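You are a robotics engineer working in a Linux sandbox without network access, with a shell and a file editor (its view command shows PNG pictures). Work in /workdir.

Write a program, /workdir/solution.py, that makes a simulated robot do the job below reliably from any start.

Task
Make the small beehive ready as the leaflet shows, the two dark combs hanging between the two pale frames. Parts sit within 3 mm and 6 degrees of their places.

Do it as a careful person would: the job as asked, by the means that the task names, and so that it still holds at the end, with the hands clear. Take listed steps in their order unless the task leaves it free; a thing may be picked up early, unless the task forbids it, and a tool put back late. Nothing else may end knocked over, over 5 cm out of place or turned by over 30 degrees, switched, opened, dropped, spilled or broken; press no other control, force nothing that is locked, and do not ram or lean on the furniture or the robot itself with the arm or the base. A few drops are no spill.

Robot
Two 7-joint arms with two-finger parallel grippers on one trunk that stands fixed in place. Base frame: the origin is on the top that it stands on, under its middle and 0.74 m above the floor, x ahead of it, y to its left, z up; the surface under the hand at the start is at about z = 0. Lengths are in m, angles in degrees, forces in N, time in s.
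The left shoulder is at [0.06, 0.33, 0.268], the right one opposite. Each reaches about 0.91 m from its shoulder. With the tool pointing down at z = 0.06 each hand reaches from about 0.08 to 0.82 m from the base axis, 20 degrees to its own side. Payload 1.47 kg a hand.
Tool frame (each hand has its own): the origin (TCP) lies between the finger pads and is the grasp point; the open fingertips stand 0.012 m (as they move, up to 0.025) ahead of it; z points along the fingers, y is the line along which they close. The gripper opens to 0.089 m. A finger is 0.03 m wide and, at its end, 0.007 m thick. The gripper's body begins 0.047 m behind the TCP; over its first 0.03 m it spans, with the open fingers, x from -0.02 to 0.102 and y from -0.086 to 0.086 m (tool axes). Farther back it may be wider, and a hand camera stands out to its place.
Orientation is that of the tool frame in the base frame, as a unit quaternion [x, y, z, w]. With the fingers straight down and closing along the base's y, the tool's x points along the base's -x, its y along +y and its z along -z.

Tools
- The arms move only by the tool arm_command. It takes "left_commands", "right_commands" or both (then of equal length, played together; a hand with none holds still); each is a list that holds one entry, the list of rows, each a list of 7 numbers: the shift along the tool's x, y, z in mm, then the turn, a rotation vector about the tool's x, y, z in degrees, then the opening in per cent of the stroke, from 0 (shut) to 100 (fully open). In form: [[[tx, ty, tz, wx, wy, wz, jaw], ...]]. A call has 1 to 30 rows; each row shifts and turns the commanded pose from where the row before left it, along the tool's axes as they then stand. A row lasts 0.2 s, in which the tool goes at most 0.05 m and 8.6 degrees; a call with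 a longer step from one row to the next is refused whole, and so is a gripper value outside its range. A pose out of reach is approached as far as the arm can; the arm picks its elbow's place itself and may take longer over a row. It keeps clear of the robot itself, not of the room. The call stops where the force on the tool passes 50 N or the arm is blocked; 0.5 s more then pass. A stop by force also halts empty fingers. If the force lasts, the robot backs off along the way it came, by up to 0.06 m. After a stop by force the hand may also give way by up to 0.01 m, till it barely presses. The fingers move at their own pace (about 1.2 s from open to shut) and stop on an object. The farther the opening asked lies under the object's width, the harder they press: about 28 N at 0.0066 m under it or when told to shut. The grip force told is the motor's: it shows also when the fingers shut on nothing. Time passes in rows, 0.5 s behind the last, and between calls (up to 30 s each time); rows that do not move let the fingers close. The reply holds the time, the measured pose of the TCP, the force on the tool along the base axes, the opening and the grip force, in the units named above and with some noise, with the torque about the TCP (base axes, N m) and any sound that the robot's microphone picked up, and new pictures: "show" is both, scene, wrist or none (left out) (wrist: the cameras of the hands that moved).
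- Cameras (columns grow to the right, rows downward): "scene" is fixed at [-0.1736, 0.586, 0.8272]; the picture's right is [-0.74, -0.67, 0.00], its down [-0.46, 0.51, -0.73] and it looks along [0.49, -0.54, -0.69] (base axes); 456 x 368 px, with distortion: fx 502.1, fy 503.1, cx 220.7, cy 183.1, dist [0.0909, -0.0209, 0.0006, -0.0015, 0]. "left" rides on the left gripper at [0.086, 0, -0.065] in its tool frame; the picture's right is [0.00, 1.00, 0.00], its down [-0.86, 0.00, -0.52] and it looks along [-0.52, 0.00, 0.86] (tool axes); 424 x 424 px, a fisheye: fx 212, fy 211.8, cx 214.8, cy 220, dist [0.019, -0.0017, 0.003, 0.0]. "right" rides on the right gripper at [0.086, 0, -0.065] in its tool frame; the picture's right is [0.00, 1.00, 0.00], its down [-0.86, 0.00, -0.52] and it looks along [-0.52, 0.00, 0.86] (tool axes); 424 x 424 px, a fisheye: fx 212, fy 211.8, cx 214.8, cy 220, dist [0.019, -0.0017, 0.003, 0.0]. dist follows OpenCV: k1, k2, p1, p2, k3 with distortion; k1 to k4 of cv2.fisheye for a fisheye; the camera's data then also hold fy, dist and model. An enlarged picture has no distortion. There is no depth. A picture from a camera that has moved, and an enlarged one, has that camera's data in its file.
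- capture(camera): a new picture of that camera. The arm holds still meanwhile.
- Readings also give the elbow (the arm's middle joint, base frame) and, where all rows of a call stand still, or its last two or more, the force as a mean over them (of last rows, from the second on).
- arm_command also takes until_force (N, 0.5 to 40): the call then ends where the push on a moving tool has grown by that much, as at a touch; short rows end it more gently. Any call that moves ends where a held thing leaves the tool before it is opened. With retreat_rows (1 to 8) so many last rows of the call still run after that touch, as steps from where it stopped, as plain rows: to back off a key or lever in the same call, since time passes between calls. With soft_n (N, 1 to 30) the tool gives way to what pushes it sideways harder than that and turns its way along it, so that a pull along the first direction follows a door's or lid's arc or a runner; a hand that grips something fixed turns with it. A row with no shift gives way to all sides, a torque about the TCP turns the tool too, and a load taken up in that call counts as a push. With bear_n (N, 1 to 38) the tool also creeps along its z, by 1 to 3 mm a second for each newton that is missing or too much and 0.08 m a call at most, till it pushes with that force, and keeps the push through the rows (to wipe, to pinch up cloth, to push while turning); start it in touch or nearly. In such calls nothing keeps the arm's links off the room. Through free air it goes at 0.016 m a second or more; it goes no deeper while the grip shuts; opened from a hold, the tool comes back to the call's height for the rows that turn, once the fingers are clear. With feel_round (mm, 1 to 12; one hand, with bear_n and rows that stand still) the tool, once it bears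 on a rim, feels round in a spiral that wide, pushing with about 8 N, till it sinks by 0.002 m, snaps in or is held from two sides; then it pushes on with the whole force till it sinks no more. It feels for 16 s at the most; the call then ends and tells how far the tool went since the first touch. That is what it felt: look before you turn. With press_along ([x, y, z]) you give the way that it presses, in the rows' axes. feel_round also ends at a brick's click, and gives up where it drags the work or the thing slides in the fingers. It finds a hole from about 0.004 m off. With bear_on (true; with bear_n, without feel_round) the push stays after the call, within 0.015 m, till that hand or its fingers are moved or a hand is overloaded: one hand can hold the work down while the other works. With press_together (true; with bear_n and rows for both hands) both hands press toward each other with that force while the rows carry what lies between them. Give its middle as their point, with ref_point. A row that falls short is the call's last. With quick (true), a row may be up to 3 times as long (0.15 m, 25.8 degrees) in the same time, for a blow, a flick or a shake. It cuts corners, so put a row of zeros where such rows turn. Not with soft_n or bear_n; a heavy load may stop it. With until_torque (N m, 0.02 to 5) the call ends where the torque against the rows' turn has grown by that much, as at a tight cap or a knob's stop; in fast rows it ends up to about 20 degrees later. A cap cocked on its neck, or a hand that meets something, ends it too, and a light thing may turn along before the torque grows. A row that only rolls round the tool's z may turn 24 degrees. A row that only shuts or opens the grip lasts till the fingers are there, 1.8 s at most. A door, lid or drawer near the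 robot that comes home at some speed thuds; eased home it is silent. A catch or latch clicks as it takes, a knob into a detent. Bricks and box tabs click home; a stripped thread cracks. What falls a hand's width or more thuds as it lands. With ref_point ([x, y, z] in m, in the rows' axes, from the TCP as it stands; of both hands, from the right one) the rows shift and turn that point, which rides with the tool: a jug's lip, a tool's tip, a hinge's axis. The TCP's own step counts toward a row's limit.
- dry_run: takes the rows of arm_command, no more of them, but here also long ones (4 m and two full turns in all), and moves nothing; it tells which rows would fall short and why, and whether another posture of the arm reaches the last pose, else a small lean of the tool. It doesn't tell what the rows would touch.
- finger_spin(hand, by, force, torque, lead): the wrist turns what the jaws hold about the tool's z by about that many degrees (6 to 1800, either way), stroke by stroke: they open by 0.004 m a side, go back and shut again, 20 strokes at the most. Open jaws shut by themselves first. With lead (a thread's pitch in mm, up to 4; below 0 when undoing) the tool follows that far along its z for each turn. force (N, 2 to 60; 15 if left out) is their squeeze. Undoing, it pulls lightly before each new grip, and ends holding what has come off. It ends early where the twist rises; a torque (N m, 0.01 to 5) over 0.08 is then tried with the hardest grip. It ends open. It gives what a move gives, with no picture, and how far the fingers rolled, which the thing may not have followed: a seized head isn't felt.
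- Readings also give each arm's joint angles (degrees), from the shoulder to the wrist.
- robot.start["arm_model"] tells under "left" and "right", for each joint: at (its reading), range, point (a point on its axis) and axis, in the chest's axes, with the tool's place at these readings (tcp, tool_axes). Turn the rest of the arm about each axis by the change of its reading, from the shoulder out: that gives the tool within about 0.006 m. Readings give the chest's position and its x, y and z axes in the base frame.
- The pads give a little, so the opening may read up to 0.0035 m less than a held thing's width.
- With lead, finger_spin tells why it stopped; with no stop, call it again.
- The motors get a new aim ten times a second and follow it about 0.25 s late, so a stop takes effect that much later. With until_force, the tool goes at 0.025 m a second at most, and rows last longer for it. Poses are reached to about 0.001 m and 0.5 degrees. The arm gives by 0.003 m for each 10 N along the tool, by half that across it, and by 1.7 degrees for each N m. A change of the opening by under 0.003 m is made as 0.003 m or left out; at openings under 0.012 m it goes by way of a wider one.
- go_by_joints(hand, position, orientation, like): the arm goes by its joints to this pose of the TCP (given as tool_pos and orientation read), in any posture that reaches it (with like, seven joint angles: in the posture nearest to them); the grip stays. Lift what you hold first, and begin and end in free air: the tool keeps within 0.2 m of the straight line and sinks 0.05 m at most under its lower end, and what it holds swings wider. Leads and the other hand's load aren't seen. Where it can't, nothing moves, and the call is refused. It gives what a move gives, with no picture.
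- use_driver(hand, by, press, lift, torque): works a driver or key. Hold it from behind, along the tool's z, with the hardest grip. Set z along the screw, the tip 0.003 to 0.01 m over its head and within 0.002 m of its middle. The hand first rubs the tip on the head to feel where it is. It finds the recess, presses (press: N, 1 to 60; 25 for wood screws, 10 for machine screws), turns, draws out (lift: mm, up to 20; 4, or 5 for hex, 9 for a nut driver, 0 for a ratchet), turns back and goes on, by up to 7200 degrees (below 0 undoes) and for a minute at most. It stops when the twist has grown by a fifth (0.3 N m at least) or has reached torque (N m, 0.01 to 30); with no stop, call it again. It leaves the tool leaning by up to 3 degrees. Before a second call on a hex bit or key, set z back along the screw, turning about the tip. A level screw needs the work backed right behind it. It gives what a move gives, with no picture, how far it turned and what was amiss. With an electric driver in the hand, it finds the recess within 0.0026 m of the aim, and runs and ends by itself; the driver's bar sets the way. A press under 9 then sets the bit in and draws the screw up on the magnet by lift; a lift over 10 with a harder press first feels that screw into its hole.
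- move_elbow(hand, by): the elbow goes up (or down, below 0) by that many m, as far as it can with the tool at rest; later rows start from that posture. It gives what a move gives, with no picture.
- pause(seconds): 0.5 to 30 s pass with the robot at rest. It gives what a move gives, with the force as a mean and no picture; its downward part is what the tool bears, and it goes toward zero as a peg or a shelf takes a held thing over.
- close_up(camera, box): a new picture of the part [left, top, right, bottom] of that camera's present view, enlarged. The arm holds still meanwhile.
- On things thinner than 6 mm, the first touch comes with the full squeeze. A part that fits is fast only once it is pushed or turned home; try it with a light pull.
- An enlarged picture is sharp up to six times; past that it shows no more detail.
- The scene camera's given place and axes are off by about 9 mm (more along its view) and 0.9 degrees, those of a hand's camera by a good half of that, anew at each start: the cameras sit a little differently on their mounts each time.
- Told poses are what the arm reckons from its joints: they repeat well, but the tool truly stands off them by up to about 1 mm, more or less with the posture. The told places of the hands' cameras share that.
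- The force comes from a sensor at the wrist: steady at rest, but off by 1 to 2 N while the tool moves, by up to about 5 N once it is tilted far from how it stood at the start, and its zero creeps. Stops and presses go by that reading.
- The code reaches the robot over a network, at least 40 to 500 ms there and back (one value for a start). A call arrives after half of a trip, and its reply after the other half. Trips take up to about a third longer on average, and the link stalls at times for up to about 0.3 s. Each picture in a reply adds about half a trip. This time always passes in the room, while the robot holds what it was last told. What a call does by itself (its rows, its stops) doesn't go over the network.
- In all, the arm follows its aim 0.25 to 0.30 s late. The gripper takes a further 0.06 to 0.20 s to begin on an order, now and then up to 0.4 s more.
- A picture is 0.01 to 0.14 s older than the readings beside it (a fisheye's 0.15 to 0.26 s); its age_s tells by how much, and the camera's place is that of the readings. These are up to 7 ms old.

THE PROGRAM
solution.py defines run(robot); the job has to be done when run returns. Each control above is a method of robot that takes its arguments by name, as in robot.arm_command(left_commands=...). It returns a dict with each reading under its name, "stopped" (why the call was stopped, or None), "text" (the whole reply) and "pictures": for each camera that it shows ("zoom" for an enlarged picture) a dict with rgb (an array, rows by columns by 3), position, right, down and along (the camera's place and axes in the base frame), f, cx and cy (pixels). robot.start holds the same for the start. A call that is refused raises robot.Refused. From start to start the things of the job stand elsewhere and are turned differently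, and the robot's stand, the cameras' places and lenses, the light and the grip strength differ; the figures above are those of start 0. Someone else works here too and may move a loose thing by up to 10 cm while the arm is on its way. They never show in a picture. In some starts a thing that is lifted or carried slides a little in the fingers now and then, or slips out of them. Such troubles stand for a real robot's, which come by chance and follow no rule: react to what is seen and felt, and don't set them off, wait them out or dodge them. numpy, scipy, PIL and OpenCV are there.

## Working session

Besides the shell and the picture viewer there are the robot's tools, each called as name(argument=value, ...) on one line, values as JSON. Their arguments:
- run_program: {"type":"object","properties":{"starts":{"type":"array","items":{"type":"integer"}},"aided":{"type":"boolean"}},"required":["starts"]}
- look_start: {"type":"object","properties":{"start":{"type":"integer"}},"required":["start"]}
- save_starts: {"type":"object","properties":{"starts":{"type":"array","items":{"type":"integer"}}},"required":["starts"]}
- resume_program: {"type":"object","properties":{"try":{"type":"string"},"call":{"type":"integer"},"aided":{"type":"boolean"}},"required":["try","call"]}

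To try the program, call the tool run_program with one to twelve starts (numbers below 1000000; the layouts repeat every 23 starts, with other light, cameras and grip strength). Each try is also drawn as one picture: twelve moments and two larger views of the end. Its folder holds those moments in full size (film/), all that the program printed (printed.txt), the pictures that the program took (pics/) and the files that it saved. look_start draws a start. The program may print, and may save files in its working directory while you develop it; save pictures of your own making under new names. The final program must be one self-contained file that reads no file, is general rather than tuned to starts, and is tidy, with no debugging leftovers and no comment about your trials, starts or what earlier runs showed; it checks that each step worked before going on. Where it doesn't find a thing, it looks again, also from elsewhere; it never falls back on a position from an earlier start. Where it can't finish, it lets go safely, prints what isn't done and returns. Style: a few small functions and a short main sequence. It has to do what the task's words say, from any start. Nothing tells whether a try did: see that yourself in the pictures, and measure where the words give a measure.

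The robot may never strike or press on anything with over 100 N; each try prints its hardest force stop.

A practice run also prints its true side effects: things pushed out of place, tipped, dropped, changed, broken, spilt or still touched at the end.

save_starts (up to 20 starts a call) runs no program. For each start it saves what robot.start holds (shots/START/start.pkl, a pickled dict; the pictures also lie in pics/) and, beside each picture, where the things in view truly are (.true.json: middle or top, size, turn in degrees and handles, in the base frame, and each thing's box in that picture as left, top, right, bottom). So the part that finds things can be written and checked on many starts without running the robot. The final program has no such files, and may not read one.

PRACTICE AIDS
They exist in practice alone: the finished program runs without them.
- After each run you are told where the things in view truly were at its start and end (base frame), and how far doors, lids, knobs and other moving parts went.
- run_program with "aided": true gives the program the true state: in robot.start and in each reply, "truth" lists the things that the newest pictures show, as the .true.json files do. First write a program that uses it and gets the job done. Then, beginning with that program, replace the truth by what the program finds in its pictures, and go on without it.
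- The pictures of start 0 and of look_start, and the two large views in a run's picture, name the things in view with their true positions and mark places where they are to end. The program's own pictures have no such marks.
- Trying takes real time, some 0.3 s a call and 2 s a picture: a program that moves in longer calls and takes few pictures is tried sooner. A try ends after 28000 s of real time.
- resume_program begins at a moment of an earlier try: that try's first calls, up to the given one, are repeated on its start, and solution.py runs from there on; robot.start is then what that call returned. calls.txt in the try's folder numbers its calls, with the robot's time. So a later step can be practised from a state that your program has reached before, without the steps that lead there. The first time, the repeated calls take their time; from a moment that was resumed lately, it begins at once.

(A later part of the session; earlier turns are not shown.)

View /workdir/pics/a.png

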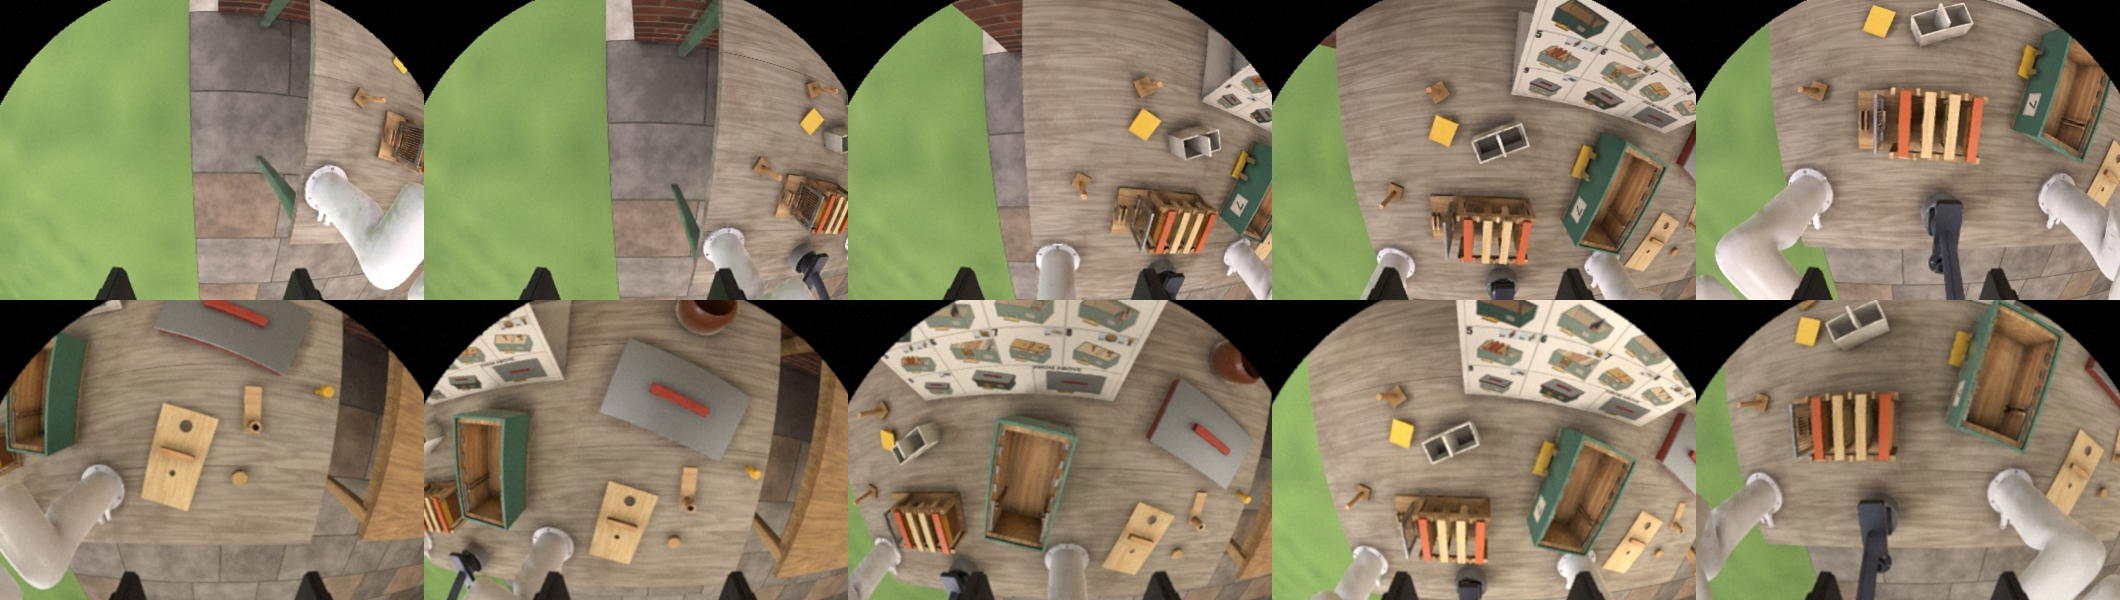

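run_program(starts=[23,5,6,7,8,9,10,11,12,13,14,15], aided=true)

```text
start 23: the program ran to its end; ended at 50 s after 35 calls; force stops 0; side effects: none; picture: runs/011_start23/film.png
truly, at the start (base frame, m): hive box middle [0.341, -0.004, 0.06], turned -13.0 degrees; foundation frame middle [0.259, 0.253, 0.062], turned -96.0 degrees; comb frame middle [0.268, 0.333, 0.062], turned -96.0 degrees; comb frame middle [0.255, 0.213, 0.062], turned -96.0 degrees; foundation frame middle [0.263, 0.293, 0.062], turned -96.0 degrees; queen excluder middle [0.273, 0.38, 0.061], turned -96.0 degrees; entrance slide middle [0.29, 0.475, 0.005], turned -15.0 degrees; feeder trough middle [0.617, 0.343, 0.049], turned 99.0 degrees; cork float middle [0.119, 0.028, 0.045], turned -89.0 degrees; cork float middle [0.479, 0.329, 0.045], turned -179.0 degrees; crown board middle [0.269, -0.279, 0.012], turned -87.0 degrees; queen cage middle [0.177, -0.502, 0.027], turned -133.0 degrees; feed bung middle [0.381, -0.571, 0.01], turned 16.0 degrees; hive roof middle [0.509, -0.269, 0.029], turned 176.0 degrees; frame holder middle [0.265, 0.313, 0.051], turned -96.0 degrees; leaflet middle [0.637, 0.069, 0.133], turned -81.0 degrees
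truly, at the end (base frame, m): hive box middle [0.341, -0.004, 0.06], turned -13.0 degrees; foundation frame middle [0.259, 0.253, 0.062], turned -96.0 degrees; comb frame middle [0.268, 0.333, 0.062], turned -96.0 degrees; comb frame middle [0.255, 0.213, 0.062], turned -96.0 degrees; foundation frame middle [0.263, 0.293, 0.062], turned -96.0 degrees; queen excluder middle [0.273, 0.38, 0.061], turned -96.0 degrees; entrance slide middle [0.29, 0.475, 0.005], turned -15.0 degrees; feeder trough middle [0.617, 0.343, 0.049], turned 99.0 degrees; cork float middle [0.119, 0.028, 0.045], turned -89.0 degrees; cork float middle [0.479, 0.329, 0.045], turned -179.0 degrees; crown board middle [0.269, -0.279, 0.012], turned -87.0 degrees; queen cage middle [0.177, -0.502, 0.027], turned -133.0 degrees; feed bung middle [0.381, -0.571, 0.01], turned 16.0 degrees; hive roof middle [0.509, -0.269, 0.029], turned 176.0 degrees; cage holder middle [0.282, -0.445, 0.025], turned -90.0 degrees

start 5: the program ran to its end; ended at 44 s after 35 calls; force stops 0; side effects: none; picture: runs/011_start5/film.png
truly, at the start (base frame, m): hive box middle [0.349, -0.192, 0.06], turned 91.0 degrees; foundation frame middle [0.294, 0.038, 0.062], turned -86.0 degrees; comb frame middle [0.288, 0.118, 0.062], turned -86.0 degrees; comb frame middle [0.297, -0.001, 0.062], turned -86.0 degrees; foundation frame middle [0.291, 0.078, 0.062], turned -86.0 degrees; queen excluder middle [0.284, 0.166, 0.061], turned -86.0 degrees; entrance slide middle [0.489, 0.157, 0.005], turned -71.0 degrees; feeder trough middle [0.415, 0.001, 0.049], turned -9.0 degrees; cork float middle [0.104, -0.042, 0.045], turned 49.0 degrees; cork float middle [0.382, 0.313, 0.045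], turned -97.0 degrees; crown board middle [0.273, -0.48, 0.012], turned -88.0 degrees; queen cage middle [0.32, -0.682, 0.035], turned 169.0 degrees; feed bung middle [0.151, -0.472, 0.01], turned 8.0 degrees; hive roof middle [0.448, -0.58, 0.029], turned -88.0 degrees; frame holder middle [0.289, 0.098, 0.051], turned -86.0 degrees; leaflet middle [0.615, -0.161, 0.133], turned -78.0 degrees
truly, at the end (base frame, m): hive box middle [0.349, -0.192, 0.06], turned 91.0 degrees; foundation frame middle [0.294, 0.038, 0.062], turned -86.0 degrees; comb frame middle [0.288, 0.118, 0.062], turned -86.0 degrees; comb frame middle [0.297, -0.001, 0.062], turned -86.0 degrees; foundation frame middle [0.291, 0.078, 0.062], turned -86.0 degrees; queen excluder middle [0.284, 0.166, 0.061], turned -86.0 degrees; entrance slide middle [0.489, 0.157, 0.005], turned -71.0 degrees; feeder trough middle [0.415, 0.001, 0.049], turned -9.0 degrees; cork float middle [0.104, -0.042, 0.045], turned 49.0 degrees; cork float middle [0.382, 0.313, 0.045], turned -97.0 degrees; crown board middle [0.273, -0.48, 0.012], turned -88.0 degrees; queen cage middle [0.32, -0.682, 0.035], turned 169.0 degrees; feed bung middle [0.151, -0.472, 0.01], turned 8.0 degrees; hive roof middle [0.448, -0.58, 0.029], turned -88.0 degrees; cage holder middle [0.268, -0.673, 0.025], turned -82.0 degrees

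start 6: the program ran to its end; ended at 55 s after 35 calls; force stops 0; side effects: none; picture: runs/011_start6/film.png
truly, at the start (base frame, m): hive box middle [0.217, 0.088, 0.06], turned -103.0 degrees; foundation frame middle [0.291, 0.305, 0.062], turned -92.0 degrees; comb frame middle [0.294, 0.385, 0.062], turned -92.0 degrees; comb frame middle [0.29, 0.265, 0.062], turned -92.0 degrees; foundation frame middle [0.293, 0.345, 0.062], turned -92.0 degrees; queen excluder middle [0.295, 0.433, 0.061], turned -92.0 degrees; entrance slide middle [0.183, 0.403, 0.005], turned 57.0 degrees; feeder trough middle [0.209, 0.593, 0.049], turned 175.0 degrees; cork float middle [0.419, 0.119, 0.045], turned -28.0 degrees; cork float middle [0.35, 0.534, 0.045], turned -101.0 degrees; crown board middle [0.291, -0.19, 0.012], turned -91.0 degrees; queen cage middle [0.266, -0.419, 0.027], turned -60.0 degrees; hive roof middle [0.453, -0.215, 0.029], turned 90.0 degrees; leaflet middle [0.665, 0.116, 0.133], turned -91.0 degrees; frame holder middle [0.293, 0.365, 0.051], turned -92.0 degrees
truly, at the end (base frame, m): hive box middle [0.217, 0.088, 0.06], turned -103.0 degrees; foundation frame middle [0.291, 0.305, 0.062], turned -92.0 degrees; comb frame middle [0.294, 0.385, 0.062], turned -92.0 degrees; comb frame middle [0.29, 0.265, 0.062], turned -92.0 degrees; foundation frame middle [0.293, 0.345, 0.062], turned -92.0 degrees; queen excluder middle [0.295, 0.433, 0.061], turned -92.0 degrees; entrance slide middle [0.183, 0.403, 0.005], turned 57.0 degrees; feeder trough middle [0.209, 0.593, 0.049], turned 175.0 degrees; cork float middle [0.419, 0.119, 0.045], turned -28.0 degrees; cork float middle [0.35, 0.534, 0.045], turned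 -101.0 degrees; crown board middle [0.291, -0.19, 0.012], turned -91.0 degrees; queen cage middle [0.266, -0.419, 0.027], turned -60.0 degrees; feed bung middle [0.113, -0.133, 0.01], turned 141.0 degrees; hive roof middle [0.453, -0.215, 0.029], turned 90.0 degrees

start 7: the program ran to its end; ended at 51 s after 35 calls; force stops 0; side effects: none; picture: runs/011_start7/film.png
truly, at the start (base frame, m): hive box middle [0.314, 0.2, 0.06], turned -164.0 degrees; foundation frame middle [0.28, 0.42, 0.062], turned -90.0 degrees; comb frame middle [0.28, 0.5, 0.062], turned -90.0 degrees; comb frame middle [0.28, 0.38, 0.062], turned -90.0 degrees; foundation frame middle [0.28, 0.46, 0.062], turned -90.0 degrees; queen excluder middle [0.28, 0.548, 0.061], turned -90.0 degrees; entrance slide middle [0.174, 0.472, 0.005], turned -176.0 degrees; feeder trough middle [0.412, 0.416, 0.049], turned -11.0 degrees; cork float middle [0.484, 0.596, 0.045], turned 93.0 degrees; cork float middle [0.502, 0.367, 0.045], turned -124.0 degrees; crown board middle [0.271, -0.065, 0.012], turned -91.0 degrees; queen cage middle [0.054, 0.079, 0.027], turned -138.0 degrees; feed bung middle [0.365, -0.347, 0.01], turned -174.0 degrees; hive roof middle [0.47, -0.11, 0.029], turned -103.0 degrees; honey crock middle [0.68, -0.25, 0.05], turned -90.0 degrees; leaflet middle [0.672, 0.304, 0.133], turned -83.0 degrees
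truly, at the end (base frame, m): hive box middle [0.314, 0.2, 0.06], turned -164.0 degrees; foundation frame middle [0.28, 0.42, 0.062], turned -90.0 degrees; comb frame middle [0.28, 0.5, 0.062], turned -90.0 degrees; comb frame middle [0.28, 0.38, 0.062], turned -90.0 degrees; foundation frame middle [0.28, 0.46, 0.062], turned -90.0 degrees; queen excluder middle [0.28, 0.548, 0.061], turned -90.0 degrees; entrance slide middle [0.174, 0.472, 0.005], turned -176.0 degrees; feeder trough middle [0.412, 0.416, 0.049], turned -11.0 degrees; cork float middle [0.484, 0.596, 0.045], turned 93.0 degrees; cork float middle [0.502, 0.367, 0.045], turned -124.0 degrees; crown board middle [0.271, -0.065, 0.012], turned -91.0 degrees; queen cage middle [0.054, 0.079, 0.027], turned -138.0 degrees; feed bung middle [0.365, -0.347, 0.01], turned -174.0 degrees; hive roof middle [0.47, -0.11, 0.029], turned -103.0 degrees; frame holder middle [0.28, 0.48, 0.051], turned -90.0 degrees

start 8: the program ran to its end; ended at 45 s after 35 calls; force stops 0; side effects: none; picture: runs/011_start8/film.png
truly, at the start (base frame, m): hive box middle [0.278, -0.025, 0.06], turned 4.0 degrees; foundation frame middle [0.29, 0.199, 0.062], turned -103.0 degrees; comb frame middle [0.308, 0.277, 0.062], turned -103.0 degrees; comb frame middle [0.282, 0.16, 0.062], turned -103.0 degrees; foundation frame middle [0.299, 0.238, 0.062], turned -103.0 degrees; queen excluder middle [0.319, 0.323, 0.061], turned -103.0 degrees; entrance slide middle [0.329, 0.485, 0.005], turned -140.0 degrees; feeder trough middle [0.224, 0.48, 0.049], turned -54.0 degrees; cork float middle [0.473, -0.006, 0.045], turned -124.0 degrees; cork float middle [0.465, 0.204, 0.045], turned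 -60.0 degrees; crown board middle [0.287, -0.286, 0.012], turned -89.0 degrees; queen cage middle [0.108, -0.446, 0.027], turned 50.0 degrees; feed bung middle [0.117, -0.216, 0.01], turned -89.0 degrees; hive roof middle [0.468, -0.302, 0.029], turned -90.0 degrees; frame holder middle [0.304, 0.257, 0.051], turned -103.0 degrees; leaflet middle [0.643, 0.099, 0.133], turned -89.0 degrees
truly, at the end (base frame, m): hive box middle [0.278, -0.025, 0.06], turned 4.0 degrees; foundation frame middle [0.29, 0.199, 0.062], turned -103.0 degrees; comb frame middle [0.308, 0.277, 0.062], turned -103.0 degrees; comb frame middle [0.282, 0.16, 0.062], turned -103.0 degrees; foundation frame middle [0.299, 0.238, 0.062], turned -103.0 degrees; queen excluder middle [0.319, 0.323, 0.061], turned -103.0 degrees; entrance slide middle [0.329, 0.485, 0.005], turned -140.0 degrees; feeder trough middle [0.224, 0.48, 0.049], turned -54.0 degrees; cork float middle [0.473, -0.006, 0.045], turned -124.0 degrees; cork float middle [0.465, 0.204, 0.045], turned -60.0 degrees; crown board middle [0.287, -0.286, 0.012], turned -89.0 degrees; queen cage middle [0.108, -0.446, 0.027], turned 50.0 degrees; feed bung middle [0.117, -0.216, 0.01], turned -89.0 degrees; hive roof middle [0.468, -0.302, 0.029], turned -90.0 degrees; cage holder middle [0.282, -0.445, 0.025], turned -90.0 degrees

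start 9: the program ran to its end; ended at 54 s after 35 calls; force stops 0; side effects: none; picture: runs/011_start9/film.png
truly, at the start (base frame, m): hive box middle [0.262, -0.207, 0.06], turned 90.0 degrees; foundation frame middle [0.146, 0.012, 0.062], turned -97.0 degrees; comb frame middle [0.155, 0.091, 0.062], turned -97.0 degrees; comb frame middle [0.142, -0.028, 0.062], turned -97.0 degrees; foundation frame middle [0.151, 0.052, 0.062], turned -97.0 degrees; queen excluder middle [0.161, 0.139, 0.061], turned -97.0 degrees; entrance slide middle [0.51, 0.05, 0.005], turned 37.0 degrees; feeder trough middle [0.396, 0.025, 0.049], turned 21.0 degrees; cork float middle [0.473, -0.155, 0.045], turned -108.0 degrees; cork float middle [0.268, 0.267, 0.045], turned 87.0 degrees; crown board middle [0.194, -0.466, 0.012], turned -91.0 degrees; queen cage middle [0.124, -0.615, 0.027], turned -68.0 degrees; feed bung middle [0.412, -0.696, 0.01], turned 55.0 degrees; hive roof middle [0.498, -0.488, 0.029], turned -89.0 degrees; leaflet middle [0.674, -0.074, 0.133], turned -100.0 degrees; cage holder middle [0.282, -0.645, 0.025], turned -90.0 degrees
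truly, at the end (base frame, m): hive box middle [0.262, -0.207, 0.06], turned 90.0 degrees; foundation frame middle [0.146, 0.012, 0.062], turned -97.0 degrees; comb frame middle [0.155, 0.091, 0.062], turned -97.0 degrees; comb frame middle [0.142, -0.028, 0.062], turned -97.0 degrees; foundation frame middle [0.151, 0.052, 0.062], turned -97.0 degrees; queen excluder middle [0.161, 0.139, 0.061], turned -97.0 degrees; entrance slide middle [0.51, 0.05, 0.005], turned 37.0 degrees; feeder trough middle [0.396, 0.025, 0.049], turned 21.0 degrees; cork float middle [0.473, -0.155, 0.045], turned -108.0 degrees; cork float middle [0.268, 0.267, 0.045], turned 87.0 degrees; crown board middle [0.194, -0.466, 0.012], turned -91.0 degrees; queen cage middle [0.124, -0.615, 0.027], turned -68.0 degrees; feed bung middle [0.412, -0.696, 0.01], turned 55.0 degrees; hive roof middle [0.498, -0.488, 0.029], turned -89.0 degrees; cage holder middle [0.282, -0.645, 0.025], turned -90.0 degrees

start 10: the program ran to its end; ended at 44 s after 35 calls; force stops 0; side effects: none; picture: runs/011_start10/film.png
truly, at the start (base frame, m): hive box middle [0.345, -0.215, 0.06], turned -170.0 degrees; foundation frame middle [0.213, 0.004, 0.062], turned -74.0 degrees; comb frame middle [0.191, 0.081, 0.062], turned -74.0 degrees; comb frame middle [0.224, -0.035, 0.062], turned -74.0 degrees; foundation frame middle [0.202, 0.042, 0.062], turned -74.0 degrees; queen excluder middle [0.178, 0.127, 0.061], turned -74.0 degrees; entrance slide middle [0.464, 0.229, 0.005], turned -141.0 degrees; feeder trough middle [0.46, 0.022, 0.049], turned -176.0 degrees; cork float middle [0.475, -0.071, 0.045], turned 99.0 degrees; cork float middle [0.175, 0.281, 0.045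], turned 47.0 degrees; crown board middle [0.275, -0.49, 0.012], turned -90.0 degrees; queen cage middle [0.242, -0.67, 0.027], turned -75.0 degrees; feed bung middle [0.11, -0.518, 0.01], turned 7.0 degrees; hive roof middle [0.447, -0.528, 0.029], turned -86.0 degrees; leaflet middle [0.689, -0.191, 0.133], turned -90.0 degrees; frame holder middle [0.197, 0.061, 0.051], turned -74.0 degrees
truly, at the end (base frame, m): hive box middle [0.345, -0.215, 0.06], turned -170.0 degrees; foundation frame middle [0.213, 0.004, 0.062], turned -74.0 degrees; comb frame middle [0.191, 0.081, 0.062], turned -74.0 degrees; comb frame middle [0.224, -0.035, 0.062], turned -74.0 degrees; foundation frame middle [0.202, 0.042, 0.062], turned -74.0 degrees; queen excluder middle [0.178, 0.127, 0.061], turned -74.0 degrees; entrance slide middle [0.464, 0.229, 0.005], turned -141.0 degrees; feeder trough middle [0.46, 0.022, 0.049], turned -176.0 degrees; cork float middle [0.475, -0.071, 0.045], turned 99.0 degrees; cork float middle [0.175, 0.281, 0.045], turned 47.0 degrees; crown board middle [0.275, -0.49, 0.012], turned -90.0 degrees; queen cage middle [0.242, -0.67, 0.027], turned -75.0 degrees; feed bung middle [0.11, -0.518, 0.01], turned 7.0 degrees; hive roof middle [0.447, -0.528, 0.029], turned -86.0 degrees; cage holder middle [0.282, -0.645, 0.025], turned -90.0 degrees

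start 11: the program ran to its end; ended at 55 s after 35 calls; force stops 0; side effects: none; picture: runs/011_start11/film.png
truly, at the start (base frame, m): hive box middle [0.328, 0.115, 0.06], turned -13.0 degrees; foundation frame middle [0.268, 0.317, 0.062], turned -77.0 degrees; comb frame middle [0.25, 0.395, 0.062], turned -77.0 degrees; comb frame middle [0.276, 0.278, 0.062], turned -77.0 degrees; foundation frame middle [0.259, 0.356, 0.062], turned -77.0 degrees; queen excluder middle [0.24, 0.442, 0.061], turned -77.0 degrees; entrance slide middle [0.371, 0.559, 0.005], turned -12.0 degrees; feeder trough middle [0.41, 0.471, 0.049], turned 93.0 degrees; cork float middle [0.463, 0.355, 0.045], turned -109.0 degrees; cork float middle [0.471, 0.285, 0.045], turned 59.0 degrees; crown board middle [0.281, -0.172, 0.012], turned -90.0 degrees; queen cage middle [0.359, -0.406, 0.027], turned 88.0 degrees; feed bung middle [0.126, -0.064, 0.01], turned 168.0 degrees; hive roof middle [0.518, -0.157, 0.029], turned -168.0 degrees; leaflet middle [0.651, 0.187, 0.133], turned -88.0 degrees; frame holder middle [0.255, 0.376, 0.051], turned -77.0 degrees
truly, at the end (base frame, m): hive box middle [0.328, 0.115, 0.06], turned -13.0 degrees; foundation frame middle [0.268, 0.317, 0.062], turned -77.0 degrees; comb frame middle [0.25, 0.395, 0.062], turned -77.0 degrees; comb frame middle [0.276, 0.278, 0.062], turned -77.0 degrees; foundation frame middle [0.259, 0.356, 0.062], turned -77.0 degrees; queen excluder middle [0.24, 0.442, 0.061], turned -77.0 degrees; entrance slide middle [0.371, 0.559, 0.005], turned -12.0 degrees; feeder trough middle [0.41, 0.471, 0.049], turned 93.0 degrees; cork float middle [0.463, 0.355, 0.045], turned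 -109.0 degrees; cork float middle [0.471, 0.285, 0.045], turned 59.0 degrees; crown board middle [0.281, -0.172, 0.012], turned -90.0 degrees; queen cage middle [0.359, -0.406, 0.027], turned 88.0 degrees; feed bung middle [0.126, -0.064, 0.01], turned 168.0 degrees; hive roof middle [0.518, -0.157, 0.029], turned -168.0 degrees

start 12: the program ran to its end; ended at 49 s after 35 calls; force stops 0; side effects: none; picture: runs/011_start12/film.png
truly, at the start (base frame, m): hive box middle [0.246, 0.094, 0.06], turned -28.0 degrees; foundation frame middle [0.335, 0.336, 0.062], turned -87.0 degrees; comb frame middle [0.331, 0.416, 0.062], turned -87.0 degrees; comb frame middle [0.337, 0.296, 0.062], turned -87.0 degrees; foundation frame middle [0.333, 0.376, 0.062], turned -87.0 degrees; queen excluder middle [0.329, 0.464, 0.061], turned -87.0 degrees; entrance slide middle [0.305, 0.586, 0.005], turned -132.0 degrees; feeder trough middle [0.467, 0.09, 0.049], turned 143.0 degrees; cork float middle [0.167, 0.438, 0.045], turned -81.0 degrees; cork float middle [0.475, 0.488, 0.045], turned 148.0 degrees; crown board middle [0.275, -0.19, 0.012], turned -90.0 degrees; queen cage middle [0.116, -0.216, 0.027], turned 128.0 degrees; feed bung middle [0.27, -0.41, 0.01], turned -114.0 degrees; hive roof middle [0.457, -0.209, 0.029], turned -100.0 degrees; frame holder middle [0.332, 0.396, 0.051], turned -87.0 degrees; leaflet middle [0.649, 0.236, 0.133], turned -89.0 degrees
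truly, at the end (base frame, m): hive box middle [0.246, 0.094, 0.06], turned -28.0 degrees; foundation frame middle [0.335, 0.336, 0.062], turned -87.0 degrees; comb frame middle [0.331, 0.416, 0.062], turned -87.0 degrees; comb frame middle [0.337, 0.296, 0.062], turned -87.0 degrees; foundation frame middle [0.333, 0.376, 0.062], turned -87.0 degrees; queen excluder middle [0.329, 0.464, 0.061], turned -87.0 degrees; entrance slide middle [0.305, 0.586, 0.005], turned -132.0 degrees; feeder trough middle [0.467, 0.09, 0.049], turned 143.0 degrees; cork float middle [0.167, 0.438, 0.045], turned -81.0 degrees; cork float middle [0.475, 0.488, 0.045], turned 148.0 degrees; crown board middle [0.275, -0.19, 0.012], turned -90.0 degrees; queen cage middle [0.116, -0.216, 0.027], turned 128.0 degrees; feed bung middle [0.27, -0.41, 0.01], turned -114.0 degrees; hive roof middle [0.457, -0.209, 0.029], turned -100.0 degrees

start 13: the program ran to its end; ended at 49 s after 35 calls; force stops 0; side effects: none; picture: runs/011_start13/film.png
truly, at the start (base frame, m): hive box middle [0.248, 0.117, 0.06], turned 25.0 degrees; foundation frame middle [0.273, 0.362, 0.062], turned -73.0 degrees; comb frame middle [0.25, 0.439, 0.062], turned -73.0 degrees; comb frame middle [0.285, 0.324, 0.062], turned -73.0 degrees; foundation frame middle [0.262, 0.401, 0.062], turned -73.0 degrees; queen excluder middle [0.236, 0.485, 0.061], turned -73.0 degrees; entrance slide middle [0.53, 0.446, 0.005], turned 165.0 degrees; feeder trough middle [0.461, 0.343, 0.049], turned -14.0 degrees; cork float middle [0.437, 0.625, 0.045], turned 128.0 degrees; cork float middle [0.565, 0.536, 0.045], turned -16.0 degrees; crown board middle [0.285, -0.186, 0.012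], turned -83.0 degrees; queen cage middle [0.154, -0.081, 0.027], turned -46.0 degrees; feed bung middle [0.166, -0.192, 0.01], turned 112.0 degrees; hive roof middle [0.466, -0.198, 0.029], turned -86.0 degrees; leaflet middle [0.672, 0.176, 0.133], turned -89.0 degrees; frame holder middle [0.256, 0.42, 0.051], turned -73.0 degrees
truly, at the end (base frame, m): hive box middle [0.248, 0.117, 0.06], turned 25.0 degrees; foundation frame middle [0.273, 0.362, 0.062], turned -73.0 degrees; comb frame middle [0.25, 0.439, 0.062], turned -73.0 degrees; comb frame middle [0.285, 0.324, 0.062], turned -73.0 degrees; foundation frame middle [0.262, 0.401, 0.062], turned -73.0 degrees; queen excluder middle [0.236, 0.485, 0.061], turned -73.0 degrees; entrance slide middle [0.53, 0.446, 0.005], turned 165.0 degrees; feeder trough middle [0.461, 0.343, 0.049], turned -14.0 degrees; cork float middle [0.437, 0.625, 0.045], turned 128.0 degrees; cork float middle [0.565, 0.536, 0.045], turned -16.0 degrees; crown board middle [0.285, -0.186, 0.012], turned -83.0 degrees; queen cage middle [0.154, -0.081, 0.027], turned -46.0 degrees; feed bung middle [0.166, -0.192, 0.01], turned 112.0 degrees; hive roof middle [0.466, -0.198, 0.029], turned -86.0 degrees; frame holder middle [0.256, 0.42, 0.051], turned -73.0 degrees

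start 14: the program ran to its end; ended at 49 s after 35 calls; force stops 0; side effects: none; picture: runs/011_start14/film.png
truly, at the start (base frame, m): hive box middle [0.298, 0.058, 0.06], turned -176.0 degrees; foundation frame middle [0.263, 0.336, 0.062], turned -114.0 degrees; comb frame middle [0.296, 0.409, 0.062], turned -114.0 degrees; comb frame middle [0.247, 0.299, 0.062], turned -114.0 degrees; foundation frame middle [0.28, 0.372, 0.062], turned -114.0 degrees; queen excluder middle [0.316, 0.452, 0.061], turned -114.0 degrees; entrance slide middle [0.474, 0.471, 0.005], turned -54.0 degrees; feeder trough middle [0.47, 0.314, 0.049], turned 129.0 degrees; cork float middle [0.492, 0.412, 0.045], turned 9.0 degrees; cork float middle [0.328, 0.618, 0.045], turned 97.0 degrees; crown board middle [0.17, -0.15, 0.012], turned -4.0 degrees; queen cage middle [0.479, -0.398, 0.027], turned 30.0 degrees; feed bung middle [0.292, -0.257, 0.018], turned -17.0 degrees; hive roof middle [0.498, -0.194, 0.029], turned -89.0 degrees; frame holder middle [0.288, 0.39, 0.051], turned -114.0 degrees
truly, at the end (base frame, m): hive box middle [0.298, 0.058, 0.06], turned -176.0 degrees; foundation frame middle [0.263, 0.336, 0.062], turned -114.0 degrees; comb frame middle [0.296, 0.409, 0.062], turned -114.0 degrees; comb frame middle [0.247, 0.299, 0.062], turned -114.0 degrees; foundation frame middle [0.28, 0.372, 0.062], turned -114.0 degrees; queen excluder middle [0.316, 0.452, 0.061], turned -114.0 degrees; entrance slide middle [0.474, 0.471, 0.005], turned -54.0 degrees; feeder trough middle [0.47, 0.314, 0.049], turned 129.0 degrees; cork float middle [0.492, 0.412, 0.045], turned 9.0 degrees; cork float middle [0.328, 0.618, 0.045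], turned 97.0 degrees; crown board middle [0.17, -0.15, 0.012], turned -4.0 degrees; queen cage middle [0.479, -0.398, 0.027], turned 30.0 degrees; feed bung middle [0.292, -0.257, 0.018], turned -17.0 degrees; hive roof middle [0.498, -0.194, 0.029], turned -89.0 degrees

start 15: the program ran to its end; ended at 47 s after 35 calls; force stops 0; side effects: none; picture: runs/011_start15/film.png
truly, at the start (base frame, m): hive box middle [0.261, -0.145, 0.06], turned -10.0 degrees; foundation frame middle [0.258, 0.06, 0.062], turned -85.0 degrees; comb frame middle [0.251, 0.14, 0.062], turned -85.0 degrees; comb frame middle [0.261, 0.021, 0.062], turned -85.0 degrees; foundation frame middle [0.255, 0.1, 0.062], turned -85.0 degrees; queen excluder middle [0.247, 0.188, 0.061], turned -85.0 degrees; entrance slide middle [0.217, 0.322, 0.005], turned -85.0 degrees; feeder trough middle [0.393, 0.041, 0.049], turned -171.0 degrees; cork float middle [0.067, 0.124, 0.045], turned 75.0 degrees; cork float middle [0.392, 0.261, 0.045], turned -87.0 degrees; crown board middle [0.218, -0.439, 0.012], turned -88.0 degrees; queen cage middle [0.244, -0.65, 0.027], turned 4.0 degrees; feed bung middle [0.017, -0.526, 0.01], turned -41.0 degrees; hive roof middle [0.422, -0.513, 0.029], turned 77.0 degrees; leaflet middle [0.586, -0.06, 0.133], turned -79.0 degrees; frame holder middle [0.253, 0.12, 0.051], turned -85.0 degrees
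truly, at the end (base frame, m): hive box middle [0.261, -0.145, 0.06], turned -10.0 degrees; foundation frame middle [0.258, 0.06, 0.062], turned -85.0 degrees; comb frame middle [0.251, 0.14, 0.062], turned -85.0 degrees; comb frame middle [0.261, 0.021, 0.062], turned -85.0 degrees; foundation frame middle [0.255, 0.1, 0.062], turned -85.0 degrees; queen excluder middle [0.247, 0.188, 0.061], turned -85.0 degrees; entrance slide middle [0.217, 0.322, 0.005], turned -85.0 degrees; feeder trough middle [0.393, 0.041, 0.049], turned -171.0 degrees; cork float middle [0.067, 0.124, 0.045], turned 75.0 degrees; cork float middle [0.392, 0.261, 0.045], turned -87.0 degrees; crown board middle [0.218, -0.439, 0.012], turned -88.0 degrees; queen cage middle [0.244, -0.65, 0.027], turned 4.0 degrees; feed bung middle [0.017, -0.526, 0.01], turned -41.0 degrees; hive roof middle [0.422, -0.513, 0.029], turned 77.0 degrees; cage holder middle [0.232, -0.595, 0.025], turned -90.0 degrees
```

run_program(starts=[16,17,18,19,20,21,22], aided=true)

```text
start 16: the program ran to its end; ended at 53 s after 35 calls; force stops 0; side effects: none; picture: runs/012_start16/film.png
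truly, at the start (base frame, m): hive box middle [0.321, -0.018, 0.06], turned -1.0 degrees; foundation frame middle [0.243, 0.16, 0.062], turned -82.0 degrees; comb frame middle [0.231, 0.239, 0.062], turned -82.0 degrees; comb frame middle [0.249, 0.12, 0.062], turned -82.0 degrees; foundation frame middle [0.237, 0.199, 0.062], turned -82.0 degrees; queen excluder middle [0.224, 0.286, 0.061], turned -82.0 degrees; entrance slide middle [0.459, 0.131, 0.005], turned 41.0 degrees; feeder trough middle [0.326, 0.457, 0.049], turned 46.0 degrees; cork float middle [0.439, 0.254, 0.045], turned -157.0 degrees; cork float middle [0.355, 0.368, 0.045], turned -90.0 degrees; crown board middle [0.263, -0.266, 0.012], turned -87.0 degrees; queen cage middle [0.177, -0.527, 0.027], turned 155.0 degrees; feed bung middle [0.178, -0.443, 0.01], turned 110.0 degrees; hive roof middle [0.538, -0.327, 0.029], turned -168.0 degrees; frame holder middle [0.234, 0.219, 0.051], turned -82.0 degrees; leaflet middle [0.615, 0.058, 0.133], turned -89.0 degrees
truly, at the end (base frame, m): hive box middle [0.321, -0.018, 0.06], turned -1.0 degrees; foundation frame middle [0.243, 0.16, 0.062], turned -82.0 degrees; comb frame middle [0.231, 0.239, 0.062], turned -82.0 degrees; comb frame middle [0.249, 0.12, 0.062], turned -82.0 degrees; foundation frame middle [0.237, 0.199, 0.062], turned -82.0 degrees; queen excluder middle [0.224, 0.286, 0.061], turned -82.0 degrees; entrance slide middle [0.459, 0.131, 0.005], turned 41.0 degrees; feeder trough middle [0.326, 0.457, 0.049], turned 46.0 degrees; cork float middle [0.439, 0.254, 0.045], turned -157.0 degrees; cork float middle [0.355, 0.368, 0.045], turned -90.0 degrees; crown board middle [0.263, -0.266, 0.012], turned -87.0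 degrees; queen cage middle [0.177, -0.527, 0.027], turned 155.0 degrees; feed bung middle [0.178, -0.443, 0.01], turned 110.0 degrees; hive roof middle [0.538, -0.327, 0.029], turned -168.0 degrees; cage holder middle [0.282, -0.495, 0.025], turned -90.0 degrees

start 17: the program ran to its end; ended at 67 s after 35 calls; force stops 0; side effects: none; picture: runs/012_start17/film.png
truly, at the start (base frame, m): hive box middle [0.226, -0.253, 0.06], turned -90.0 degrees; foundation frame middle [0.171, -0.035, 0.062], turned -74.0 degrees; comb frame middle [0.149, 0.042, 0.062], turned -74.0 degrees; comb frame middle [0.182, -0.073, 0.062], turned -74.0 degrees; foundation frame middle [0.16, 0.004, 0.062], turned -74.0 degrees; queen excluder middle [0.135, 0.088, 0.061], turned -74.0 degrees; entrance slide middle [0.137, 0.183, 0.005], turned -138.0 degrees; feeder trough middle [0.445, -0.258, 0.049], turned 126.0 degrees; cork float middle [0.41, -0.085, 0.045], turned -148.0 degrees; cork float middle [0.319, 0.093, 0.045], turned 50.0 degrees; crown board middle [0.174, -0.48, 0.012], turned -172.0 degrees; queen cage middle [0.155, -0.616, 0.027], turned -17.0 degrees; feed bung middle [0.264, -0.767, 0.01], turned -128.0 degrees; hive roof middle [0.42, -0.596, 0.029], turned 84.0 degrees; cage holder middle [0.232, -0.695, 0.025], turned -90.0 degrees; leaflet middle [0.621, -0.192, 0.133], turned -92.0 degrees
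truly, at the end (base frame, m): hive box middle [0.226, -0.253, 0.06], turned -90.0 degrees; foundation frame middle [0.171, -0.035, 0.062], turned -74.0 degrees; comb frame middle [0.149, 0.042, 0.062], turned -74.0 degrees; comb frame middle [0.182, -0.073, 0.062], turned -74.0 degrees; foundation frame middle [0.16, 0.004, 0.062], turned -74.0 degrees; queen excluder middle [0.135, 0.088, 0.061], turned -74.0 degrees; entrance slide middle [0.137, 0.183, 0.005], turned -138.0 degrees; feeder trough middle [0.445, -0.258, 0.049], turned 126.0 degrees; cork float middle [0.41, -0.085, 0.045], turned -148.0 degrees; cork float middle [0.319, 0.093, 0.045], turned 50.0 degrees; crown board middle [0.174, -0.48, 0.012], turned -172.0 degrees; queen cage middle [0.155, -0.616, 0.027], turned -17.0 degrees; feed bung middle [0.264, -0.767, 0.01], turned -128.0 degrees; hive roof middle [0.42, -0.596, 0.029], turned 84.0 degrees; cage holder middle [0.232, -0.695, 0.025], turned -90.0 degrees

start 18: the program ran to its end; ended at 62 s after 35 calls; force stops 0; side effects: none; picture: runs/012_start18/film.png
truly, at the start (base frame, m): hive box middle [0.337, -0.234, 0.06], turned -9.0 degrees; foundation frame middle [0.257, -0.036, 0.062], turned -93.0 degrees; comb frame middle [0.261, 0.044, 0.062], turned -93.0 degrees; comb frame middle [0.255, -0.076, 0.062], turned -93.0 degrees; foundation frame middle [0.259, 0.004, 0.062], turned -93.0 degrees; queen excluder middle [0.264, 0.092, 0.061], turned -93.0 degrees; entrance slide middle [0.271, 0.207, 0.005], turned -64.0 degrees; feeder trough middle [0.414, 0.037, 0.049], turned 18.0 degrees; cork float middle [0.091, -0.156, 0.045], turned 56.0 degrees; cork float middle [0.084, -0.041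, 0.045], turned -86.0 degrees; crown board middle [0.079, -0.492, 0.012], turned -4.0 degrees; queen cage middle [0.168, -0.376, 0.027], turned -99.0 degrees; feed bung middle [0.273, -0.752, 0.01], turned 143.0 degrees; hive roof middle [0.405, -0.607, 0.029], turned 89.0 degrees; leaflet middle [0.601, -0.208, 0.133], turned -88.0 degrees; frame holder middle [0.26, 0.024, 0.051], turned -93.0 degrees
truly, at the end (base frame, m): hive box middle [0.337, -0.234, 0.06], turned -9.0 degrees; foundation frame middle [0.257, -0.036, 0.062], turned -93.0 degrees; comb frame middle [0.261, 0.044, 0.062], turned -93.0 degrees; comb frame middle [0.255, -0.076, 0.062], turned -93.0 degrees; foundation frame middle [0.259, 0.004, 0.062], turned -93.0 degrees; queen excluder middle [0.264, 0.092, 0.061], turned -93.0 degrees; entrance slide middle [0.271, 0.207, 0.005], turned -64.0 degrees; feeder trough middle [0.414, 0.037, 0.049], turned 18.0 degrees; cork float middle [0.091, -0.156, 0.045], turned 56.0 degrees; cork float middle [0.084, -0.041, 0.045], turned -86.0 degrees; crown board middle [0.079, -0.492, 0.012], turned -4.0 degrees; queen cage middle [0.168, -0.376, 0.027], turned -99.0 degrees; feed bung middle [0.273, -0.752, 0.01], turned 143.0 degrees; hive roof middle [0.405, -0.607, 0.029], turned 89.0 degrees; cage holder middle [0.232, -0.695, 0.025], turned -90.0 degrees

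start 19: the program ran to its end; ended at 52 s after 35 calls; force stops 0; side effects: none; picture: runs/012_start19/film.png
truly, at the start (base frame, m): hive box middle [0.326, -0.096, 0.06], turned 165.0 degrees; foundation frame middle [0.265, 0.101, 0.062], turned -91.0 degrees; comb frame middle [0.266, 0.181, 0.062], turned -91.0 degrees; comb frame middle [0.264, 0.061, 0.062], turned -91.0 degrees; foundation frame middle [0.265, 0.141, 0.062], turned -91.0 degrees; queen excluder middle [0.267, 0.229, 0.061], turned -91.0 degrees; entrance slide middle [0.421, 0.353, 0.005], turned 104.0 degrees; feeder trough middle [0.467, 0.098, 0.049], turned 114.0 degrees; cork float middle [0.075, 0.087, 0.045], turned 80.0 degrees; cork float middle [0.293, 0.428, 0.045], turned 141.0 degrees; crown board middle [0.22, -0.36, 0.012], turned 91.0 degrees; queen cage middle [0.379, -0.594, 0.027], turned -91.0 degrees; feed bung middle [0.344, -0.443, 0.01], turned -164.0 degrees; hive roof middle [0.507, -0.409, 0.029], turned -77.0 degrees; leaflet middle [0.664, 0.04, 0.133], turned -82.0 degrees; frame holder middle [0.266, 0.161, 0.051], turned -91.0 degrees
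truly, at the end (base frame, m): hive box middle [0.326, -0.096, 0.06], turned 165.0 degrees; foundation frame middle [0.265, 0.101, 0.062], turned -91.0 degrees; comb frame middle [0.266, 0.181, 0.062], turned -91.0 degrees; comb frame middle [0.264, 0.061, 0.062], turned -91.0 degrees; foundation frame middle [0.265, 0.141, 0.062], turned -91.0 degrees; queen excluder middle [0.267, 0.229, 0.061], turned -91.0 degrees; entrance slide middle [0.421, 0.353, 0.005], turned 104.0 degrees; feeder trough middle [0.467, 0.098, 0.049], turned 114.0 degrees; cork float middle [0.075, 0.087, 0.045], turned 80.0 degrees; cork float middle [0.293, 0.428, 0.045], turned 141.0 degrees; crown board middle [0.22, -0.36, 0.012], turned 91.0 degrees; queen cage middle [0.379, -0.594, 0.027], turned -91.0 degrees; feed bung middle [0.344, -0.443, 0.01], turned -164.0 degrees; hive roof middle [0.507, -0.409, 0.029], turned -77.0 degrees; cage holder middle [0.282, -0.545, 0.025], turned -90.0 degrees

start 20: the program ran to its end; ended at 56 s after 35 calls; force stops 0; side effects: none; picture: runs/012_start20/film.png
truly, at the start (base frame, m): hive box middle [0.22, -0.161, 0.06], turned -171.0 degrees; foundation frame middle [0.303, 0.045, 0.062], turned -83.0 degrees; comb frame middle [0.294, 0.124, 0.062], turned -83.0 degrees; comb frame middle [0.308, 0.005, 0.062], turned -83.0 degrees; foundation frame middle [0.298, 0.085, 0.062], turned -83.0 degrees; queen excluder middle [0.288, 0.172, 0.061], turned -83.0 degrees; entrance slide middle [0.229, 0.199, 0.008], turned -62.0 degrees; feeder trough middle [0.47, -0.007, 0.049], turned -32.0 degrees; cork float middle [0.425, 0.126, 0.045], turned -76.0 degrees; cork float middle [0.157, 0.04, 0.045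], turned 88.0 degrees; crown board middle [0.286, -0.408, 0.012], turned -86.0 degrees; queen cage middle [0.384, -0.701, 0.027], turned 141.0 degrees; feed bung middle [0.097, -0.522, 0.01], turned 66.0 degrees; hive roof middle [0.51, -0.51, 0.029], turned -97.0 degrees; frame holder middle [0.296, 0.104, 0.051], turned -83.0 degrees; leaflet middle [0.668, -0.105, 0.133], turned -87.0 degrees
truly, at the end (base frame, m): hive box middle [0.22, -0.161, 0.06], turned -171.0 degrees; foundation frame middle [0.303, 0.045, 0.062], turned -83.0 degrees; comb frame middle [0.294, 0.124, 0.062], turned -83.0 degrees; comb frame middle [0.308, 0.005, 0.062], turned -83.0 degrees; foundation frame middle [0.298, 0.085, 0.062], turned -83.0 degrees; queen excluder middle [0.288, 0.172, 0.061], turned -83.0 degrees; entrance slide middle [0.229, 0.199, 0.008], turned -62.0 degrees; feeder trough middle [0.47, -0.007, 0.049], turned -32.0 degrees; cork float middle [0.425, 0.126, 0.045], turned -76.0 degrees; cork float middle [0.157, 0.04, 0.045], turned 88.0 degrees; crown board middle [0.286, -0.408, 0.012], turned -86.0 degrees; queen cage middle [0.384, -0.701, 0.027], turned 141.0 degrees; feed bung middle [0.097, -0.522, 0.01], turned 66.0 degrees; hive roof middle [0.51, -0.51, 0.029], turned -97.0 degrees; cage holder middle [0.282, -0.645, 0.025], turned -90.0 degrees

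start 21: the program ran to its end; ended at 60 s after 35 calls; force stops 0; side effects: none; picture: runs/012_start21/film.png
truly, at the start (base frame, m): hive box middle [0.343, 0.213, 0.06], turned 161.0 degrees; foundation frame middle [0.366, 0.464, 0.062], turned -86.0 degrees; comb frame middle [0.361, 0.544, 0.062], turned -86.0 degrees; comb frame middle [0.369, 0.424, 0.062], turned -86.0 degrees; foundation frame middle [0.364, 0.504, 0.062], turned -86.0 degrees; queen excluder middle [0.358, 0.591, 0.061], turned -86.0 degrees; entrance slide middle [0.51, 0.545, 0.005], turned 154.0 degrees; feeder trough middle [0.586, 0.61, 0.049], turned -94.0 degrees; cork float middle [0.251, 0.443, 0.045], turned 13.0 degrees; cork float middle [0.158, 0.529, 0.045], turned -177.0 degrees; crown board middle [0.208, -0.071, 0.012], turned 171.0 degrees; queen cage middle [0.391, -0.307, 0.027], turned 13.0 degrees; feed bung middle [0.196, -0.322, 0.01], turned 150.0 degrees; hive roof middle [0.476, -0.089, 0.029], turned -84.0 degrees; leaflet middle [0.681, 0.302, 0.133], turned -84.0 degrees
truly, at the end (base frame, m): hive box middle [0.343, 0.213, 0.06], turned 161.0 degrees; foundation frame middle [0.366, 0.464, 0.062], turned -86.0 degrees; comb frame middle [0.361, 0.544, 0.062], turned -86.0 degrees; comb frame middle [0.369, 0.424, 0.062], turned -86.0 degrees; foundation frame middle [0.364, 0.504, 0.062], turned -86.0 degrees; queen excluder middle [0.358, 0.591, 0.061], turned -86.0 degrees; entrance slide middle [0.51, 0.545, 0.005], turned 154.0 degrees; feeder trough middle [0.586, 0.61, 0.049], turned -94.0 degrees; cork float middle [0.251, 0.443, 0.045], turned 13.0 degrees; cork float middle [0.158, 0.529, 0.045], turned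 -177.0 degrees; crown board middle [0.208, -0.071, 0.012], turned 171.0 degrees; queen cage middle [0.391, -0.307, 0.027], turned 13.0 degrees; feed bung middle [0.196, -0.322, 0.01], turned 150.0 degrees; hive roof middle [0.476, -0.089, 0.029], turned -84.0 degrees; frame holder middle [0.363, 0.524, 0.051], turned -86.0 degrees

start 22: the program ran to its end; ended at 49 s after 35 calls; force stops 0; side effects: none; picture: runs/012_start22/film.png
truly, at the start (base frame, m): hive box middle [0.311, 0.199, 0.06], turned -88.0 degrees; foundation frame middle [0.228, 0.454, 0.062], turned -117.0 degrees; comb frame middle [0.265, 0.526, 0.062], turned -117.0 degrees; comb frame middle [0.21, 0.419, 0.062], turned -117.0 degrees; foundation frame middle [0.247, 0.49, 0.062], turned -117.0 degrees; queen excluder middle [0.287, 0.568, 0.061], turned -117.0 degrees; entrance slide middle [0.185, 0.267, 0.005], turned 90.0 degrees; feeder trough middle [0.458, 0.456, 0.049], turned -97.0 degrees; cork float middle [0.489, 0.239, 0.045], turned -170.0 degrees; cork float middle [0.448, 0.568, 0.045], turned 162.0 degrees; crown board middle [0.192, -0.053, 0.012], turned -173.0 degrees; queen cage middle [0.374, -0.17, 0.027], turned 141.0 degrees; feed bung middle [0.286, -0.172, 0.01], turned 52.0 degrees; hive roof middle [0.508, -0.114, 0.029], turned 87.0 degrees; frame holder middle [0.256, 0.508, 0.051], turned -117.0 degrees
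truly, at the end (base frame, m): hive box middle [0.311, 0.199, 0.06], turned -88.0 degrees; foundation frame middle [0.228, 0.454, 0.062], turned -117.0 degrees; comb frame middle [0.265, 0.526, 0.062], turned -117.0 degrees; comb frame middle [0.21, 0.419, 0.062], turned -117.0 degrees; foundation frame middle [0.247, 0.49, 0.062], turned -117.0 degrees; queen excluder middle [0.287, 0.568, 0.061], turned -117.0 degrees; entrance slide middle [0.185, 0.267, 0.005], turned 90.0 degrees; feeder trough middle [0.458, 0.456, 0.049], turned -97.0 degrees; cork float middle [0.489, 0.239, 0.045], turned -170.0 degrees; cork float middle [0.448, 0.568, 0.045], turned 162.0 degrees; crown board middle [0.192, -0.053, 0.012], turned -173.0 degrees; queen cage middle [0.374, -0.17, 0.027], turned 141.0 degrees; feed bung middle [0.286, -0.172, 0.01], turned 52.0 degrees; hive roof middle [0.508, -0.114, 0.029], turned 87.0 degrees; frame holder middle [0.256, 0.508, 0.051], turned -117.0 degrees
```

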